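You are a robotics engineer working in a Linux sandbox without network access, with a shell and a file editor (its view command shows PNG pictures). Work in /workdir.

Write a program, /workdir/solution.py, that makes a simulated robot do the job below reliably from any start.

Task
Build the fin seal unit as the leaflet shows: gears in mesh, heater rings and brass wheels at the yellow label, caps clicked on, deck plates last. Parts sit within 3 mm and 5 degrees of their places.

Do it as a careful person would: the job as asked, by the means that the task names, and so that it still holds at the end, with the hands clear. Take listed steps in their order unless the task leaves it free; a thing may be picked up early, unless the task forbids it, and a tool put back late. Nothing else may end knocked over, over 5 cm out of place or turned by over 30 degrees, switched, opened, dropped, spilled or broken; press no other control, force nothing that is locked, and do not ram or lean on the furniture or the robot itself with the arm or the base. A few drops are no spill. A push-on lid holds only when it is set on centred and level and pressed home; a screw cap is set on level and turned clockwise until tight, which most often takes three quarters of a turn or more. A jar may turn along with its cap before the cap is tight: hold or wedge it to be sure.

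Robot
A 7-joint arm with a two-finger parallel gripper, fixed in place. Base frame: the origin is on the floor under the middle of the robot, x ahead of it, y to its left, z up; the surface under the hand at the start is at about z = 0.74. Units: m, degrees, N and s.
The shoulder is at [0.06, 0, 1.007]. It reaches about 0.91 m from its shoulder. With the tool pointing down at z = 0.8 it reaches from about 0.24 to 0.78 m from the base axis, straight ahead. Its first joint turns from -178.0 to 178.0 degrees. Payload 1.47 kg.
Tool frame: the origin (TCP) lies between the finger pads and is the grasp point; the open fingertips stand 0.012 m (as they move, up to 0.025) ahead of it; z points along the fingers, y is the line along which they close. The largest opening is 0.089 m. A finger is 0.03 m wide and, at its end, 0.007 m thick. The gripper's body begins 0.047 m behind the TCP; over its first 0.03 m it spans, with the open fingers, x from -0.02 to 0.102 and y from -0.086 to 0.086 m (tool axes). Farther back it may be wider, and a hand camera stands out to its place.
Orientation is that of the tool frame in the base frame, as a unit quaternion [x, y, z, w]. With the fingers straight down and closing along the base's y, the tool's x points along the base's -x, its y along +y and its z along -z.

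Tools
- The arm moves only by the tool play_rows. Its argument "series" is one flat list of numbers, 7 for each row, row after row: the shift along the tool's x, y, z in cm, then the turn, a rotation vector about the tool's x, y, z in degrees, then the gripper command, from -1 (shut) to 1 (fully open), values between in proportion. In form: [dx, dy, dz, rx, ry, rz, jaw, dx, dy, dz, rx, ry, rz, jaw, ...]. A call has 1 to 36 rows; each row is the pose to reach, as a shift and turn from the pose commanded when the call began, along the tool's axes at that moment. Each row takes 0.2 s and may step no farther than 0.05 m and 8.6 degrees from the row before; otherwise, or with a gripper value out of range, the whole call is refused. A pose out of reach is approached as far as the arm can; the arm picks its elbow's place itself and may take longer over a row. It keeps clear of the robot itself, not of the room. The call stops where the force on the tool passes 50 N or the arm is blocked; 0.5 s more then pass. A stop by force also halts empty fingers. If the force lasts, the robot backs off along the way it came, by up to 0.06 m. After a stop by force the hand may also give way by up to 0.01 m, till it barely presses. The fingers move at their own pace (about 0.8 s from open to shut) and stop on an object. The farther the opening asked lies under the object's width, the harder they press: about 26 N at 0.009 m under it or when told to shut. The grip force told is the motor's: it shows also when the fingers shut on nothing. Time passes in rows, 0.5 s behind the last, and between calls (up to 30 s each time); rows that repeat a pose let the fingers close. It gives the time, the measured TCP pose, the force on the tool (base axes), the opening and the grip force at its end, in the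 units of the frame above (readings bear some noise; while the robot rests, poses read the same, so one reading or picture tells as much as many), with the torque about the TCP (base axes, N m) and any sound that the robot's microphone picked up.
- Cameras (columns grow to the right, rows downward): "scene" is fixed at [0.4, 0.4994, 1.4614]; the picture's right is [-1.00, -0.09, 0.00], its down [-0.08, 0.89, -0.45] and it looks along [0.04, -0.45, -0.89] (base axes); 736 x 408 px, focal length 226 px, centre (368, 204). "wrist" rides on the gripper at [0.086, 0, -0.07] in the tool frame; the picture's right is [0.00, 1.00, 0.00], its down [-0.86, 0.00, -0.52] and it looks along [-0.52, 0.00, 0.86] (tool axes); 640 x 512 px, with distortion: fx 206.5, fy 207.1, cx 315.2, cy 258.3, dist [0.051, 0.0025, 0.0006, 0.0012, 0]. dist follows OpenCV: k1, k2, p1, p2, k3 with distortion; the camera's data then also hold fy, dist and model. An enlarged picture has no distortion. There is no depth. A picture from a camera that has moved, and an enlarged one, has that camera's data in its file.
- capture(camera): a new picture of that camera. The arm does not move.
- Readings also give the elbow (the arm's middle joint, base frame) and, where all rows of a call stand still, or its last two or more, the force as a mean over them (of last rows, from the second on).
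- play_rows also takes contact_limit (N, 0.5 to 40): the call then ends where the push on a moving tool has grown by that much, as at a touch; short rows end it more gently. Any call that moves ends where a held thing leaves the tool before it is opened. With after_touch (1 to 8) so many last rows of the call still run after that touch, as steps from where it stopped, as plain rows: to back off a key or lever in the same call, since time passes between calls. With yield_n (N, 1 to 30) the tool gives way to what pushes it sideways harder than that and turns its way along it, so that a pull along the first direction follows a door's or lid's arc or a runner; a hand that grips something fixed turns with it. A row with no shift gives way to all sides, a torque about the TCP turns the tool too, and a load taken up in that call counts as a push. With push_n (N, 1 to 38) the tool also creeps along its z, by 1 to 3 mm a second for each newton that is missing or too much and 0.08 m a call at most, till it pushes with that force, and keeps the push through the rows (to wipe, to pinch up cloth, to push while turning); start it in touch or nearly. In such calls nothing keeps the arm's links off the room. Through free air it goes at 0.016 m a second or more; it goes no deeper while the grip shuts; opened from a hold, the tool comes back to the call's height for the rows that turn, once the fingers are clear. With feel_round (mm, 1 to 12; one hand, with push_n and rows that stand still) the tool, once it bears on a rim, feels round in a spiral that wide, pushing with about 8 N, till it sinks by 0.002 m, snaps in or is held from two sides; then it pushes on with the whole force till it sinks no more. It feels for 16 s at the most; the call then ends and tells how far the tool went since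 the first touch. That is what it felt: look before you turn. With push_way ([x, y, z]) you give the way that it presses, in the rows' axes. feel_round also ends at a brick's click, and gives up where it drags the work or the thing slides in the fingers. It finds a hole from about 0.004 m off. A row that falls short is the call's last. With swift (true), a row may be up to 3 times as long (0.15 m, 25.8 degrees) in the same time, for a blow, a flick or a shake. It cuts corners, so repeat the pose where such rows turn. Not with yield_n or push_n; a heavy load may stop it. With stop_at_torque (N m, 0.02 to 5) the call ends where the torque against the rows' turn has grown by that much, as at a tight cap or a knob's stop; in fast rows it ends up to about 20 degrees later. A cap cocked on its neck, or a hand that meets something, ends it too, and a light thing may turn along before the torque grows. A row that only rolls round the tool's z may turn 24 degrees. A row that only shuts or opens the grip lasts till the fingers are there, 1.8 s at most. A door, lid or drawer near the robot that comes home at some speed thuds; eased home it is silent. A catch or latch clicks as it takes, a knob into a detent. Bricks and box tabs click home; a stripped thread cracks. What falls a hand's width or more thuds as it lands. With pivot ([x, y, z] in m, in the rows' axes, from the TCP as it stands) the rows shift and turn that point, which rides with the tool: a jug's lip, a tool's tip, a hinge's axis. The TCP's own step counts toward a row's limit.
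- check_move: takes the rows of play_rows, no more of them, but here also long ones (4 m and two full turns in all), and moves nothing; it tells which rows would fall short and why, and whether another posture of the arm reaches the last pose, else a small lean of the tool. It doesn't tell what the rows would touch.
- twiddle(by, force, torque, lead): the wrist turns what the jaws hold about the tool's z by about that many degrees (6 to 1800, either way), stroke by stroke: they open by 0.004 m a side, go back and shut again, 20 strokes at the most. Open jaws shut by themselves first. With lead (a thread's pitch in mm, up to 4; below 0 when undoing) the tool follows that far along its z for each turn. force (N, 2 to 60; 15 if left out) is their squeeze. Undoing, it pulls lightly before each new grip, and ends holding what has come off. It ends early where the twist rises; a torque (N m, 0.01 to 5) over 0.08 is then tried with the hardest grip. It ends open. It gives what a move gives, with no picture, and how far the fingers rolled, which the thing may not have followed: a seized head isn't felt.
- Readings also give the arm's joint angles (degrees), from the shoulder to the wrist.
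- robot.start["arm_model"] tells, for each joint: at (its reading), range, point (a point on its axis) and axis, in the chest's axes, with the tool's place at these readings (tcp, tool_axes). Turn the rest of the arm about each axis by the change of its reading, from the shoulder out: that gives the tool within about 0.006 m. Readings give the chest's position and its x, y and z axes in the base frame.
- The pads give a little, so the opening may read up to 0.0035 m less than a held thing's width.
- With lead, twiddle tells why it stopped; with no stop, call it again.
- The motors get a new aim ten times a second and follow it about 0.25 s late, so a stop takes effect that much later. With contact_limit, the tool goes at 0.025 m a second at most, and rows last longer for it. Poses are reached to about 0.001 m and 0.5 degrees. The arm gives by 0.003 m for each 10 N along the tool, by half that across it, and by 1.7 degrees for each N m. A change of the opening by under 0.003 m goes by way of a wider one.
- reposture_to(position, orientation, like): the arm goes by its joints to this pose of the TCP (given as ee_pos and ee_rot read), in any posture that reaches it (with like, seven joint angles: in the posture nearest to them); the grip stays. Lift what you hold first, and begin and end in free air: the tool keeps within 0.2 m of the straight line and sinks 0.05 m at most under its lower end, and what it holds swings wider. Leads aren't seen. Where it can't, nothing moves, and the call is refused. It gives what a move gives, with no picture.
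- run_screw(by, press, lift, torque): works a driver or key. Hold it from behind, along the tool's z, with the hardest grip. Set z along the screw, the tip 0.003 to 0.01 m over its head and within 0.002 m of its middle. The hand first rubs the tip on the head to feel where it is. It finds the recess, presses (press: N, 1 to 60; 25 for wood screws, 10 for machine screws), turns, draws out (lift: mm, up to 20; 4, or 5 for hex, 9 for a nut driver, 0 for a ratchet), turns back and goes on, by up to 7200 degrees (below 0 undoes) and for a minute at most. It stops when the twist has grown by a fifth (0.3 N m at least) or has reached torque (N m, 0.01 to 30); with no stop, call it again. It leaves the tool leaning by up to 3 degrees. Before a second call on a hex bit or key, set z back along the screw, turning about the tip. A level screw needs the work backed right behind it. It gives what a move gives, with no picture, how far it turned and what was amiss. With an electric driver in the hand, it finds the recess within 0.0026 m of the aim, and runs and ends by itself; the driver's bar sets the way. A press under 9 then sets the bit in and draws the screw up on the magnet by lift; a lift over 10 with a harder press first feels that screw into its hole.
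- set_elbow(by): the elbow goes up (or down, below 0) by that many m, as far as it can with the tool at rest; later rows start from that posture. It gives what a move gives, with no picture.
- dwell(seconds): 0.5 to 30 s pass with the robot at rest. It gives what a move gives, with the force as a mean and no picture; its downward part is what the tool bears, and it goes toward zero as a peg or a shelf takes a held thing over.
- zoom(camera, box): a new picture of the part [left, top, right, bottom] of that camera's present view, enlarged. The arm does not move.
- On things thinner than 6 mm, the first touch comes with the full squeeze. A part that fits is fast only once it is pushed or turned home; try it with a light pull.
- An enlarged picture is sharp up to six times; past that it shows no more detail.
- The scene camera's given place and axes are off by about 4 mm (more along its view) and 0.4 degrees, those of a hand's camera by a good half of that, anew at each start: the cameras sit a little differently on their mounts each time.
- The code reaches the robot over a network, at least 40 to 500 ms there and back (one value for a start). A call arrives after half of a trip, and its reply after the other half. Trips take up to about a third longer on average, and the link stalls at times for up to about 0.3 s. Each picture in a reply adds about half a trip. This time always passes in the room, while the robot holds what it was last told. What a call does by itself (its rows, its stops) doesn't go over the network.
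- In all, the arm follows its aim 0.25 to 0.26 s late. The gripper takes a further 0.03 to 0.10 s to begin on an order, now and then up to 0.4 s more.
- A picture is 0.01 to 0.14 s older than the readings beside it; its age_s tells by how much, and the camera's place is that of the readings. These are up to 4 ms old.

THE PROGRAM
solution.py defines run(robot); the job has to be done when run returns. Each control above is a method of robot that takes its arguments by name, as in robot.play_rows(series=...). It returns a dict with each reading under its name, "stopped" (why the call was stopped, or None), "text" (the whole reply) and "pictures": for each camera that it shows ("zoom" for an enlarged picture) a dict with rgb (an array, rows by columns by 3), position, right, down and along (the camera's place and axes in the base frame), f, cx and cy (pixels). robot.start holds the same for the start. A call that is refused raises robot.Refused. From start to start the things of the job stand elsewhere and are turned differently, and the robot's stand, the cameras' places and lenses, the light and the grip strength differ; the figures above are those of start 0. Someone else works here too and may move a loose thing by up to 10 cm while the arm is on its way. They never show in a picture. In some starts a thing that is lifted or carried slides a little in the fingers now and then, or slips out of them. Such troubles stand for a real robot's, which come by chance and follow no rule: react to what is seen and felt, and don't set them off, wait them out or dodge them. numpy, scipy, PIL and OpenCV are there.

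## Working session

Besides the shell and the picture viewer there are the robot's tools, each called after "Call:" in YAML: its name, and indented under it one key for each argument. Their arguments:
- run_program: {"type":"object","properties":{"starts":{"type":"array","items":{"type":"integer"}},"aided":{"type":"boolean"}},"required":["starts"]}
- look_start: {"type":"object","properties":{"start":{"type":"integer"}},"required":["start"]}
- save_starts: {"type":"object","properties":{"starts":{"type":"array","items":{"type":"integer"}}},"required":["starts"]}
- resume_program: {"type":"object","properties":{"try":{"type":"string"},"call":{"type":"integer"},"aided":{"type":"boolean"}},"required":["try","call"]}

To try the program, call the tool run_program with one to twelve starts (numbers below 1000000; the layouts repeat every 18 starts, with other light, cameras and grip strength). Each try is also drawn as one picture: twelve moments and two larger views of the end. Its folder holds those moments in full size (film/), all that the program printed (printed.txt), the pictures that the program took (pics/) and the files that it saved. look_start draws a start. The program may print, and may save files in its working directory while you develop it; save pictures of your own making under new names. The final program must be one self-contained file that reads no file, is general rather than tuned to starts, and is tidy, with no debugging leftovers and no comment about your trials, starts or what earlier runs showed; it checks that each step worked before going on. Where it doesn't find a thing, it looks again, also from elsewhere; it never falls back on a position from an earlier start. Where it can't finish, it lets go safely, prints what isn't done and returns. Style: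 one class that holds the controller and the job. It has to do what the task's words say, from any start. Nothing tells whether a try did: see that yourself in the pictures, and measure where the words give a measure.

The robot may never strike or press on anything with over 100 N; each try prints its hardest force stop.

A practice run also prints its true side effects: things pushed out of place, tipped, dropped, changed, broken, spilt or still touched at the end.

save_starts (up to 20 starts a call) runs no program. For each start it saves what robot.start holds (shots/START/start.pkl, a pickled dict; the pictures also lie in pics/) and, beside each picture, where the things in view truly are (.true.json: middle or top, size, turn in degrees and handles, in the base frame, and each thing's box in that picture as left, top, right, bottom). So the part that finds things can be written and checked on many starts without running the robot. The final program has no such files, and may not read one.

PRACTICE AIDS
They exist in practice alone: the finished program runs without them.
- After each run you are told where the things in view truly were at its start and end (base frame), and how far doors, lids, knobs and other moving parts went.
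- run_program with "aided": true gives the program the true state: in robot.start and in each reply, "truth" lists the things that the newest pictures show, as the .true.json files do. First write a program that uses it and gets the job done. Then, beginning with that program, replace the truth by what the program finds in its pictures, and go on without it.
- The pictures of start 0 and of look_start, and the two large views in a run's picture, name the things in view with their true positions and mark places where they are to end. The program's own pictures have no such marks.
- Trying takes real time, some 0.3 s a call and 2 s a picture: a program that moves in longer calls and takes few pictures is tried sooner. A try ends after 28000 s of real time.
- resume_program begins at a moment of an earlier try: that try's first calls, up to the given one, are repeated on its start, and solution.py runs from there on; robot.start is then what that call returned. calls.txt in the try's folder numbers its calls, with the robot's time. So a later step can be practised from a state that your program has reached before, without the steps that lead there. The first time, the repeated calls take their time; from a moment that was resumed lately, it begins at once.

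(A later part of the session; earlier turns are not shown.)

```bash
cd /workdir && wc -l dev/src.py && sed -n 1,520p dev/src.py
```

```text
1766 dev/src.py
"""Builds the fin seal unit: gears, idler, rings and spacers, wheels, caps and deck plates."""
import itertools
import sys  #D
from collections import namedtuple

import cv2
import numpy as np
from scipy.spatial import cKDTree
from scipy.spatial.transform import Rotation

MM = 1e-3
UP = np.array([0.0, 0.0, 1.0])

# A frame is a place and an orientation. A part's frame lies in the middle of its underside.
Frame = namedtuple("Frame", "pos rot")

# The part in the hand: its frame in the tool's as it was taken and as it is now, and the width of the grip.
Held = namedtuple("Held", "name frame taken width")

# grip: width between the fingers; floor: height of the part's surface under the fingertips;
# band: radii of the face whose colour tells the kind; rims: radii of the edges on its top.
Kind = namedtuple("Kind", "radius height grip floor band rims teeth root", defaults=(0, 0.0))
KINDS = {
    "steel gear": Kind(0.0271, 0.019, 0.022, 0.0073, (0.008, 0.021), (0.0105, 0.0068), 20, 0.02165),
    "idler": Kind(0.0221, 0.019, 0.022, 0.0073, (0.009, 0.016), (0.0105, 0.0068), 16, 0.01675),
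    "heater ring": Kind(0.0175, 0.014, 0.035, 0.0, (0.008, 0.0165), (0.0172, 0.0066)),
    "spacer": Kind(0.011, 0.014, 0.022, 0.0, (0.0073, 0.0102), (0.01045, 0.0068)),
    "brass wheel": Kind(0.0245, 0.013, 0.049, 0.0, (0.009, 0.023), (0.0238, 0.0068)),
    "green wheel": Kind(0.0245, 0.013, 0.049, 0.0, (0.0195, 0.0235), (0.024, 0.01835, 0.0068)),
    "cap": Kind(0.011, 0.0135, 0.022, 0.0, (0.0, 0.0095), (0.0105,)),
    "deck plate": Kind(0.12, 0.0203, 0.012, 0.0054, (), ()),
}

REVERSIBLE = ("heater ring", "spacer", "brass wheel", "green wheel")
SHINY = ("heater ring", "spacer", "deck plate")
BORE = 0.0068

# The base's x runs along its length, toward the yellow label's end; the labels lie at -y.
BASE_HALF = (0.125, 0.068)
BASE_TOP, STUB_TOP, SHAFT_TOP, POST_TOP, PIN_TOP = 0.017, 0.040, 0.072, 0.080, 0.0866
POST_X, POST_Y = (0.0984, 0.1096), (0.0136, 0.0494)
PIN = (0.104, 0.022)
LABELS, LABEL_Y = ((-0.0801, -0.0099), (0.012, 0.078)), (-0.0658, -0.0544)
HOT = ((0.045, -0.025), (0.045, 0.025))
COLD = ((-0.045, -0.025), (-0.045, 0.025))
STUB = (0.0, 0.025)

# A deck plate's x runs along its length; the rail lies at +y.
PLATE_HALF = (0.118, 0.025)
RAIL_Y, HOLE_Y, HOLE_RADIUS = (0.013, 0.0247), -0.00606, 0.00386

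# The places in the leaflet's order: kind, place on the base, turn in degrees.
Slot = namedtuple("Slot", "name xy z turn")
SLOTS = (
    [Slot("steel gear", xy, BASE_TOP, 9 * (xy[1] > 0)) for xy in HOT + COLD]
    + [Slot("idler", STUB, BASE_TOP, 0)]
    + [Slot("heater ring", xy, 0.036, 0) for xy in HOT]
    + [Slot("spacer", xy, 0.036, 0) for xy in COLD]
    + [Slot("brass wheel", xy, 0.050, 0) for xy in HOT]
    + [Slot("green wheel", xy, 0.050, 0) for xy in COLD]
    + [Slot("cap", xy, 0.063, 0) for xy in HOT + COLD]
    + [Slot("deck plate", (0.0, side * (PIN[1] - HOLE_Y)), POST_TOP, 90 - 90 * side) for side in (1, -1)]
)

FULL_OPENING, FINGER_GAP = 0.0889, 0.009
WRIST_BACK, WRIST_SIDE, ARM_LENGTH = 0.247, 0.076, 0.638
WRIST_TURN = 165
HAND_MARGINS = np.array([0, 0, 0, 0.001, 0.003, 0.007, 0.008])
TRAVEL_HEIGHT = 0.14
PUSH = 0.05
MAP_STEP, MAP_SIZE = 0.004, 520
SWEEPS = ((1, 0.57), (-1, 0.6), (1, 0.46), (-1, 0.5))
ATTEMPTS = 6


class Trouble(Exception):
    """A step did not work; it may be tried again."""


class FinSealBuilder:
    """The arm's controller, the camera's work and the job itself."""

    def __init__(self, robot):
        self.robot = robot
        self.state = start = robot.start
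        self.aim = self.measured()
        self.opening = FULL_OPENING
        self.shoulder = np.add(start["chest position"], start["arm_model"]["point"][1])
        self.lens = start["pictures"]["wrist"]
        self.eye = np.array([0.086, 0.0, -0.0706])
        self.eye_axes = np.array([[0, 1, 0], [-0.8557, 0, -0.5175], [-0.5175, 0, 0.8557]])
        self.mount = np.zeros(6)
        # The table's hue in this light follows from that of the gripper's body, at the picture's foot.
        self.tone = np.median(self.hue(self.lens["rgb"][470:505, 200:440]), axis=(0, 1)) + [0.06, 0.16]
        self.table = 0.74
        self.map_corner = self.shoulder[:2] - MAP_STEP * MAP_SIZE / 2
        self.bare = np.zeros((MAP_SIZE, MAP_SIZE), np.uint8)
        self.tabletop = np.zeros((MAP_SIZE, MAP_SIZE), np.float32)
        self.leaflet = np.zeros((0, 3))
        self.surfaces = {}
        self.attitudes = self.downward(0) * Rotation.from_euler(
            "XY", list(itertools.product(range(-30, 31, 5), range(-45, 66, 5))), degrees=True)
        self.base = None
        self.loose = []
        self.done = []
        self.held = None
        self.clicked = False
        self.focus = self.aim.pos
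        self.failures = []
        self.sweeps = itertools.cycle(SWEEPS)
        self.shots = 0  #D
        self.log = open("log.txt", "w")  #D
        self.truth = None  #D

    def note(self, *words):  #D
        with np.printoptions(precision=2, suppress=True, linewidth=200):  #D
            print(f"[{self.state['time_s']:.0f}s p{self.shots}]", *[round(w, 3) if isinstance(w, float) else w for w in words], file=self.log, flush=True)  #D

    def keep(self, tag, picture, **more):  #D
        import pickle  #D
        pickle.dump(dict(picture=picture, mount=self.mount, table=self.table, base=self.base and tuple(self.base), tool=tuple(self.measured()), width=self.state["width"], truth=self.truth, tone=self.tone, loose=[dict(p, frame=tuple(p["frame"])) for p in self.loose], **more), open(f"v{self.shots:03d}_{tag}.pkl", "wb"))  #D

    # ---------------------------------------------------------------- geometry

    @staticmethod
    def wrap(angle, period=360.0):
        return (angle + period / 2) % period - period / 2

    @staticmethod
    def ramp(x, zero, one):
        return np.clip((x - zero) / (one - zero), 0, 1).astype(np.float32)

    @staticmethod
    def spin(degrees):
        return Rotation.from_euler("z", degrees, degrees=True)

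    @staticmethod
    def yaw(rot):
        """Where a frame's x points, read from its y, which stays level."""
        x, y, _ = rot.apply([0, 1, 0])
        return np.degrees(np.arctan2(y, x)) + (90 if rot.apply(UP)[2] < 0 else -90)

    @staticmethod
    def lean(rot):
        """How far a frame's z is from pointing up."""
        return np.degrees(np.arccos(np.clip(rot.apply(UP)[2], -1, 1)))

    @staticmethod
    def place(frame, points):
        return frame.rot.apply(points) + frame.pos

    @staticmethod
    def local(frame, points):
        return frame.rot.inv().apply(np.subtract(points, frame.pos))

    def chain(self, outer, inner):
        return Frame(self.place(outer, inner.pos), outer.rot * inner.rot)

    def invert(self, frame):
        return Frame(self.local(frame, np.zeros(3)), frame.rot.inv())

    @staticmethod
    def turned(frame, pivot, degrees):
        """The frame, turned about the pivot by a rotation vector."""
        turn = Rotation.from_rotvec(degrees, degrees=True)
        return Frame(pivot + turn.apply(frame.pos - pivot), turn * frame.rot)

    @staticmethod
    def lifted(frame, by):
        return Frame(frame.pos + by * UP, frame.rot)

    def flat(self, xy, yaw=0.0):
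        """The frame of a thing that lies on the table."""
        return Frame(np.array([xy[0], xy[1], self.table]), self.spin(yaw))

    def downward(self, heading, tilt=0.0):
        """Fingers down, the camera on the side of heading, the fingers leaning that way by tilt."""
        return self.spin(heading) * Rotation.from_euler("XY", [180, tilt], degrees=True)

    def polar(self, pos):
        x, y = np.subtract(pos[:2], self.shoulder[:2])
        return np.hypot(x, y), np.degrees(np.arctan2(y, x))

    def around(self, radius, bearing, z):
        return np.r_[self.shoulder[:2], z] + self.spin(bearing).apply([radius, 0, 0])

    @staticmethod
    def circle(x, y, z, radius, count=24):
        """Points of an edge, each with the edge's direction."""
        a = np.arange(count) * 2 * np.pi / count
        return np.c_[x + radius * np.cos(a), y + radius * np.sin(a), z + 0 * a, -np.sin(a), np.cos(a), 0 * a]

    @staticmethod
    def rectangle(xs, ys, z, spacing):
        (x0, x1), (y0, y1) = sorted(xs), sorted(ys)
        corners = np.array([[x0, y0, z], [x1, y0, z], [x1, y1, z], [x0, y1, z]])
        sides = []
        for a, b in zip(corners, np.roll(corners, -1, 0)):
            length = np.linalg.norm(b - a)
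            count = max(3, int(length / spacing))
            share = (np.arange(count)[:, None] + 0.7) / (count + 0.4)
            sides.append(np.hstack([a + share * (b - a), np.tile((b - a) / length, (count, 1))]))
        return np.vstack(sides)

    # ---------------------------------------------------------------- the hand's room

    @staticmethod
    def fingertip(opening):
        """How far the fingertips stand ahead of the TCP; they swing on 55 mm links."""
        return np.sqrt(0.055 ** 2 - (opening / 2 - 0.009) ** 2) - 0.03

    def hand_blocks(self, opening):
        """Boxes round the hand's +y half, from the fingertip up: two opposite corners each."""
        tip, half = self.fingertip(opening), opening / 2
        return np.array([
            [-0.015, half, tip - 0.0075, 0.015, half + 0.0075, tip],
            [-0.015, half, tip - 0.040, 0.015, half + 0.0145, tip - 0.0075],
            [-0.016, half, tip - 0.048, 0.016, half + 0.022, tip - 0.040],
            [-0.018, half, tip - 0.057, 0.018, half + 0.031, tip - 0.048],
            [-0.020, half, -0.077, 0.020, half + 0.042, tip - 0.057],
            [-0.030, -0.045, -0.140, 0.105, 0.045, -0.047],
            [-0.055, -0.055, -0.300, 0.055, 0.055, -0.085]])

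    def hand_corners(self, opening):
        """The corners of those boxes: by box, by half of the hand and by corner."""
        corners = np.array([list(itertools.product(*block.reshape(2, 3).T)) for block in self.hand_blocks(opening)])
        return np.stack([corners, corners * [1, -1, 1]], axis=1)

    def hand_gaps(self, tool, opening, points):
        """Each point's distance from each box of the hand."""
        blocks, p = self.hand_blocks(opening), self.local(tool, points)
        p[:, 1] = np.abs(p[:, 1])
        out = np.maximum(blocks[:, :3] - p[:, None], p[:, None] - blocks[:, 3:])
        return np.linalg.norm(np.maximum(out, 0), axis=2) + np.minimum(out.max(2), 0)

    def clearances(self, tool, opening, obstacles):
        """Each box's least distance from the obstacles, less a margin that grows up the hand."""
        near = obstacles[np.linalg.norm(obstacles[:, :2] - tool.pos[:2], axis=1) < 0.25]
        return self.hand_gaps(tool, opening, near).min(0) - HAND_MARGINS if len(near) else 1 - HAND_MARGINS

    def solids(self, name, spacing):
        """A thing as upright prisms: each one's outline and its lower and upper height."""
        def disc(x, y, radius):
            return self.circle(x, y, 0, radius, max(8, int(2 * np.pi * radius / spacing)))

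        def block(xs, ys):
            return self.rectangle(xs, ys, 0, spacing)

        if name == "base":
            solids = [(block(*[(-h, h) for h in BASE_HALF]), 0, BASE_TOP), (disc(*STUB, 6 * MM), BASE_TOP, STUB_TOP)]
            solids += [(block(xs, LABEL_Y), BASE_TOP, BASE_TOP) for xs in LABELS]
            for x, y in HOT + COLD:
                solids += [(disc(x, y, 6 * MM), BASE_TOP, SHAFT_TOP),
                           (block(np.copysign(POST_X, x), np.copysign(POST_Y, y)), BASE_TOP, POST_TOP),
                           (disc(*np.copysign(PIN, (x, y)), 3 * MM), POST_TOP, PIN_TOP)]
            return solids
        kind = KINDS[name]
        if name == "deck plate":
            length, width = [(-h, h) for h in PLATE_HALF]
            return [(block(length, width), 0, kind.floor), (block(length, RAIL_Y), kind.floor, kind.height)]
        hub = [(disc(0, 0, kind.grip / 2), kind.floor, kind.height)] if kind.floor else []
        return [(disc(0, 0, kind.radius), 0, kind.floor or kind.height)] + hub

    def surface(self, name, spacing=4 * MM):
        """Points all over a thing, each with the surface's normal."""
        if (name, spacing) not in self.surfaces:
            points = []
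            for outline, low, high in self.solids(name, spacing):
                wall = np.c_[outline[:, :3], np.cross(outline[:, 3:], UP)]
                points += [wall + np.r_[z * UP, 0, 0, 0] for z in np.linspace(low, high, 2 + int((high - low) / spacing))]
                face = self.grid(np.ptp(wall[:, :2], axis=0).max() / 2, spacing) + wall[:, :3].mean(0)
                face = face[(face @ wall[:, 3:].T < (wall[:, :3] * wall[:, 3:]).sum(1)).all(1)]
                sides = ((high, UP),) if low or name == "base" else ((high, UP), (low, -UP))
                points += [np.c_[face + z * UP, np.tile(normal, (len(face), 1))] for z, normal in sides]
            self.surfaces[name, spacing] = np.vstack(points)
        return self.surfaces[name, spacing]

    def shell(self, name, frame, spacing=4 * MM):
        return self.place(frame, self.surface(name, spacing)[:, :3])

    def things(self, without=None):
        """The name and frame of the base, of each fitted part and of each loose one."""
        return ([("base", self.base)]
                + [(slot.name, self.seat(slot)) for slot in self.done
                   if not isinstance(without, Slot) or slot.xy != without.xy]
                + [(part["name"], part["frame"]) for part in self.loose if part is not without])

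    def obstacles(self, without=None):
        """Points on the leaflet, the unit and the loose parts."""
        return np.vstack([self.leaflet] + [self.shell(*thing) for thing in self.things(without)])

    def spare_reach(self, tool):
        """How much farther the arm could stretch at this pose."""
        axis = tool.rot.apply(UP)
        flange = tool.pos - WRIST_BACK * axis - self.shoulder
        side = flange - axis * (flange @ axis)
        return ARM_LENGTH - np.linalg.norm(flange - WRIST_SIDE * side / np.linalg.norm(side))

    def in_reach(self, tool):
        """The pose, drawn toward the robot as far as needed."""
        radius, bearing = self.polar(tool.pos)
        while radius > 0.3 and (self.spare_reach(tool) < 0
                                or self.clearances(tool, self.opening, self.leaflet).min() < 0):
            radius -= 2 * MM
            tool = Frame(self.around(radius, bearing, tool.pos[2]), tool.rot)
        return tool

    def raised(self, tool):
        """The pose above the given one at which the hand and what it holds pass over everything."""
        hang = -tool.rot.apply(self.shell(*self.held[:2]))[:, 2].min() if self.held else 0
        return self.in_reach(Frame(np.r_[tool.pos[:2], self.table + TRAVEL_HEIGHT + max(hang - 0.036, 0)], tool.rot))

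    def leaned(self, tool, pivot):
        """The pose, leaning outward about the pivot by the few degrees that bring it within reach."""
        axis = self.spin(self.polar(tool.pos)[1]).apply([0, -1, 0])
        for _ in range(10):
            if self.spare_reach(self.lifted(tool, 0.04)) < -4 * MM:
                tool = self.turned(tool, pivot, 0.5 * axis)
        return tool

    def wrist_turn(self, tool):
        return self.wrap(self.yaw(tool.rot) - self.polar(tool.pos)[1])

    # ---------------------------------------------------------------- motion

    def measured(self):
        return Frame(np.array(self.state["ee_pos"], float), Rotation.from_quat(self.state["ee_rot"]))

    def play(self, waypoints, step=0.03, **options):
        """Goes straight from pose to pose; tells whether the last one was reached."""
        poses = []
        for a, b in zip([self.aim] + waypoints, waypoints):
            shift, turn = b.pos - a.pos, (b.rot * a.rot.inv()).as_rotvec(degrees=True)
            count = 1 + int(max(np.linalg.norm(shift) / step, np.linalg.norm(turn) / 8))
            poses += [Frame(a.pos + s * shift, Rotation.from_rotvec(s * turn, degrees=True) * a.rot)
                      for s in np.arange(1, count + 1) / count]
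        for first in range(0, len(poses), 20):
            batch, series = poses[first:first + 20], []
            for pose in batch:
                turn = (self.aim.rot.inv() * pose.rot).as_rotvec(degrees=True)
                series += [*100 * self.local(self.aim, pose.pos), *turn, 2 * self.opening / FULL_OPENING - 1]
            self.state = self.robot.play_rows(series=[float(x) for x in series], **options)
            now, way = self.measured(), batch[-1].pos - self.aim.pos
            if not self.state["stopped"]:
                self.aim = batch[-1]
            elif "contact_limit" in options and way.any():
                self.aim = Frame(self.aim.pos + way * ((now.pos - self.aim.pos) @ way) / (way @ way), self.aim.rot)
            else:
                self.aim = now
            if self.state["stopped"] or self.state.get("heard"):  #D
                self.note("   stopped:", str(self.state["stopped"])[:150], "heard", self.state.get("heard"), "F", self.state["wrist_force"], now.pos * 1000, self.state["joint angles"])  #D
            self.clicked |= "snap" in str(self.state.get("heard"))
            self.check_grip()
            if self.state["stopped"]:
                return False
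        return True

    def check_grip(self):
        """Notices a part that has slipped out of the fingers."""
        if self.held and self.state["width"] < self.held.width - 5 * MM:
            name, self.held, self.focus = self.held.name, None, self.measured().pos
            self.note(self.state["text"])  #D
            raise Trouble(f"the {name} slipped out of the fingers")

    def rise(self, by, **options):
        return self.play([self.lifted(self.aim, by)], **options)

    def rise_clear(self):
        """Goes straight up to the height from which the hand passes over everything."""
        lack = self.raised(self.aim).pos[2] - self.aim.pos[2]
        if lack > 5 * MM and not self.play([self.lifted(self.aim, max(lack - 0.04, lack / 2)), self.raised(self.aim)]):
            raise Trouble("the way up was cut short")

    def settle(self, goal, within=0.6 * MM, lever=0.06):
        """Brings the measured pose, and not only the commanded one, to the goal."""
        for _ in range(4):
            now = self.measured()
            shift, turn = goal.pos - now.pos, goal.rot * now.rot.inv()
            if max(np.linalg.norm(shift * [1, 1, 0.5]), lever * turn.magnitude()) < within:
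                break
            if not self.play([Frame(self.aim.pos + shift, turn * self.aim.rot)], contact_limit=8):
                raise Trouble("the hand met something")

    def set_fingers(self, opening):
        self.opening = opening
        self.play([self.aim])

    def posture(self, goal):
        """Goes by the joints, to the posture with the elbow up."""
        like = [self.polar(goal.pos)[1], 0, 0, 100, 0, 80, -self.wrist_turn(goal)]
        self.state = self.robot.reposture_to(position=goal.pos.tolist(), orientation=goal.rot.as_quat().tolist(),
                                             like=[float(a) for a in like])
        self.aim = self.measured() if self.state["stopped"] else goal
        self.note("   posture", self.state["stopped"], self.state["joint angles"])  #D
        self.check_grip()

    def mend_posture(self):
        """Brings an elbow that has wandered to one side back up, high over the table."""
        high = Frame(self.around(0.5, self.polar(self.aim.pos)[1], self.table + 0.28), self.aim.rot)
        self.note("   mend", self.state["joint angles"])  #D
        if self.play([high], 0.048):
            self.posture(high)

    def arc(self, start, goal):
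        """Poses from start to goal round the robot, within the wrist's range."""
        a, b = (np.r_[self.polar(f.pos), f.pos[2], self.wrist_turn(f),
                      np.degrees(np.arcsin(f.rot.apply([1, 0, 0])[2]))] for f in (start, goal))
        change = b - a
        length = np.linalg.norm([change[0], np.radians(change[1]) * max(a[0], b[0]), change[2]])
        count = 1 + int(max(length / 0.04, np.hypot(change[1] + change[3], change[4]) / 7.5))
        way = [a + change * i / count for i in range(1, count)]
        return [self.in_reach(Frame(self.around(r, bearing, z), self.downward(bearing + turn, tilt)))
                for r, bearing, z, turn, tilt in way] + [goal]

    def travel(self, goal):
        """Goes over everything on the table, and in front of the leaflet, to a pose as high."""
        self.rise_clear()
        if abs(self.state["joint angles"][2]) > (75 if self.held else 40):
            self.mend_posture()
        path = self.arc(self.aim, goal)
        if min(self.clearances(pose, self.opening, self.leaflet).min() for pose in path) < 0.01:
            near, far = (Frame(self.around(min(self.polar(f.pos)[0], 0.54), self.polar(f.pos)[1], f.pos[2]), f.rot)
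                         for f in (self.aim, goal))
            path = self.arc(self.aim, near) + self.arc(near, far) + self.arc(far, goal)
        arrived, now = self.play(path, 0.048), self.measured()
        if not arrived or np.linalg.norm(now.pos - goal.pos) > 0.015:
            self.mend_posture()
            raise Trouble("the way was cut short")
        drift = Rotation.from_rotvec(0.3 * (now.rot * goal.rot.inv()).as_rotvec())
        self.aim = Frame(goal.pos + 0.3 * (now.pos - goal.pos), drift * goal.rot)

    # ---------------------------------------------------------------- pictures

    def look(self, points, lowest_row=400):
        """An enlarged picture from the hand's camera that takes in the points."""
        seen = (self.local(self.measured(), points) - self.eye) @ self.eye_axes.T
        xy = seen[:, :2] / np.maximum(seen[:, 2:], 0.3 * np.linalg.norm(seen, axis=1, keepdims=True))
        square = (xy ** 2).sum(1, keepdims=True)
        uv = (self.lens["f"] * xy * (1 + self.lens["dist"][0] * square) + [self.lens["cx"], self.lens["cy"]])
        uv = np.clip(uv, [90, 10], [540, lowest_row])
        middle, half = (uv.min(0) + uv.max(0)) / 2, max(44, *np.ptp(uv, axis=0) * [0.4, 0.5])
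        bottom = min(max(middle[1] + half, 2 * half), lowest_row)
        box = [middle[0] - 1.25 * half, max(bottom - 2 * half, 0), middle[0] + 1.25 * half, bottom]
        reply = self.robot.zoom(camera="wrist", box=[int(np.clip(x, 0, 640)) for x in box])
        picture = reply["pictures"]["zoom"]
        self.truth = reply.get("truth")  #D
        self.shots += 1  #D
        self.keep(sys._getframe(1).f_code.co_name, picture, held=self.held and (self.held[0], tuple(self.held[1])), done=[SLOTS.index(slot) for slot in self.done])  #D
        return self.prepare(picture)

    def prepare(self, picture):
        u, _, vt = np.linalg.svd(np.array([picture["right"], picture["down"], picture["along"]], float))
        rgb = np.asarray(picture["rgb"], np.float32)
        log = cv2.GaussianBlur(np.log(rgb + 30), (0, 0), 0.9)
        gx, gy = (cv2.Sobel(log, cv2.CV_32F, dx, 1 - dx) / 8 for dx in (1, 0))
        plates = [self.seat(slot) for slot in self.done if slot.name == "deck plate"]
        if self.held and self.held.name == "deck plate":
            plates.append(self.chain(self.measured(), self.held.frame))
        return {"rgb": cv2.GaussianBlur(rgb, (0, 0), 0.7), "axes": u @ vt, "f": picture["f"],
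                "position": np.array(picture["position"], float),
                "centre": np.array([picture["cx"], picture["cy"]]) - 0.5,
                "slopes": np.dstack([(gx * gx).mean(2), (gx * gy).mean(2), (gy * gy).mean(2)]),
                "tool": self.measured(), "opening": self.state["width"], "held": self.held, "plates": plates}

    def camera(self, view, mount=None):
        """The view's 3 x 4 projection, with the camera's true seat on its mount."""
        mount = self.mount if mount is None else mount
        lens = np.array([[view["f"], 0, view["centre"][0]], [0, view["f"], view["centre"][1]], [0, 0, 1]])
        place = np.c_[view["axes"], -view["axes"] @ view["position"] - mount[3:]]
        return lens @ cv2.Rodrigues(mount[:3])[0] @ place

    def project(self, view, points, mount=None):
        matrix = self.camera(view, mount)
        seen = points @ matrix[:, :3].T + matrix[:, 3]
        return seen[..., :2] / np.maximum(seen[..., 2:], 1e-3)

    @staticmethod
    def sample(image, uv):
        flat = np.clip(uv, -99, 9999).astype(np.float32).reshape(-1, uv.shape[-2], 2)
        return cv2.remap(image, flat, None, cv2.INTER_LINEAR).reshape(uv.shape[:-1] + image.shape[2:])

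    def past_hand(self, view):
        """A mask of the picture that leaves out the fingers and what they hold."""
        shapes = [self.place(view["tool"], box) for box in self.hand_corners(view["opening"])[:5].reshape(-1, 8, 3)]
        if view["held"]:
            shapes.append(self.span(view["held"].name, self.chain(view["tool"], view["held"].frame), 3 * MM))
        mask = np.ones(view["rgb"].shape[:2], np.float32)
        for shape in shapes:
            cv2.fillConvexPoly(mask, cv2.convexHull(self.project(view, shape).astype(np.int32)), 0)
        return mask

    @staticmethod
    def plane(corner, step, z):
        """From a cell of a level map to its place in the room."""
        return np.array([[step, 0, corner[0]], [0, step, corner[1]], [0, 0, z], [0, 0, 1]])

    def top_view(self, view, corner, size, step, z):
        """The picture redrawn on the level plane at z, as maps of how much each cell looks like each thing."""
        matrix = self.camera(view) @ self.plane(corner, step, z)
        flags = cv2.INTER_LINEAR | cv2.WARP_INVERSE_MAP
        rgb = cv2.warpPerspective(view["rgb"], matrix, (size, size), flags=flags)
        seen = cv2.warpPerspective(self.past_hand(view), matrix, (size, size), flags=flags)
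        ahead = np.add.outer(matrix[2, 1] * np.arange(size), matrix[2, 0] * np.arange(size)) + matrix[2, 2]
        return self.colours(rgb, (seen > 0.99) & (ahead > 0), step)

    @staticmethod
    def hue(rgb):
        """How red and how yellow each pixel is, whatever its brightness."""
        return -np.diff(np.log(np.asarray(rgb, np.float32) + 8), axis=2)

    def colours(self, rgb, seen, step):
        """Sorts colours by how they differ from the table's, which takes out the light's cast."""
        hue, tone = self.hue(rgb), self.tone
        for spread in (0.09, 0.04):
            off = np.abs(hue - tone)
            plain = seen & (off[..., 0] < spread) & (off[..., 1] < spread) & (rgb[..., 1] > 35)
            if plain.sum() > 0.05 * seen.sum():
                tone = np.median(hue[plain][::7], axis=0)
        red, yellow = hue[..., 0] - tone[0], hue[..., 1] - tone[1]
        usual = np.median(rgb[..., 1][plain][::7]) if plain.any() else 120.0
```

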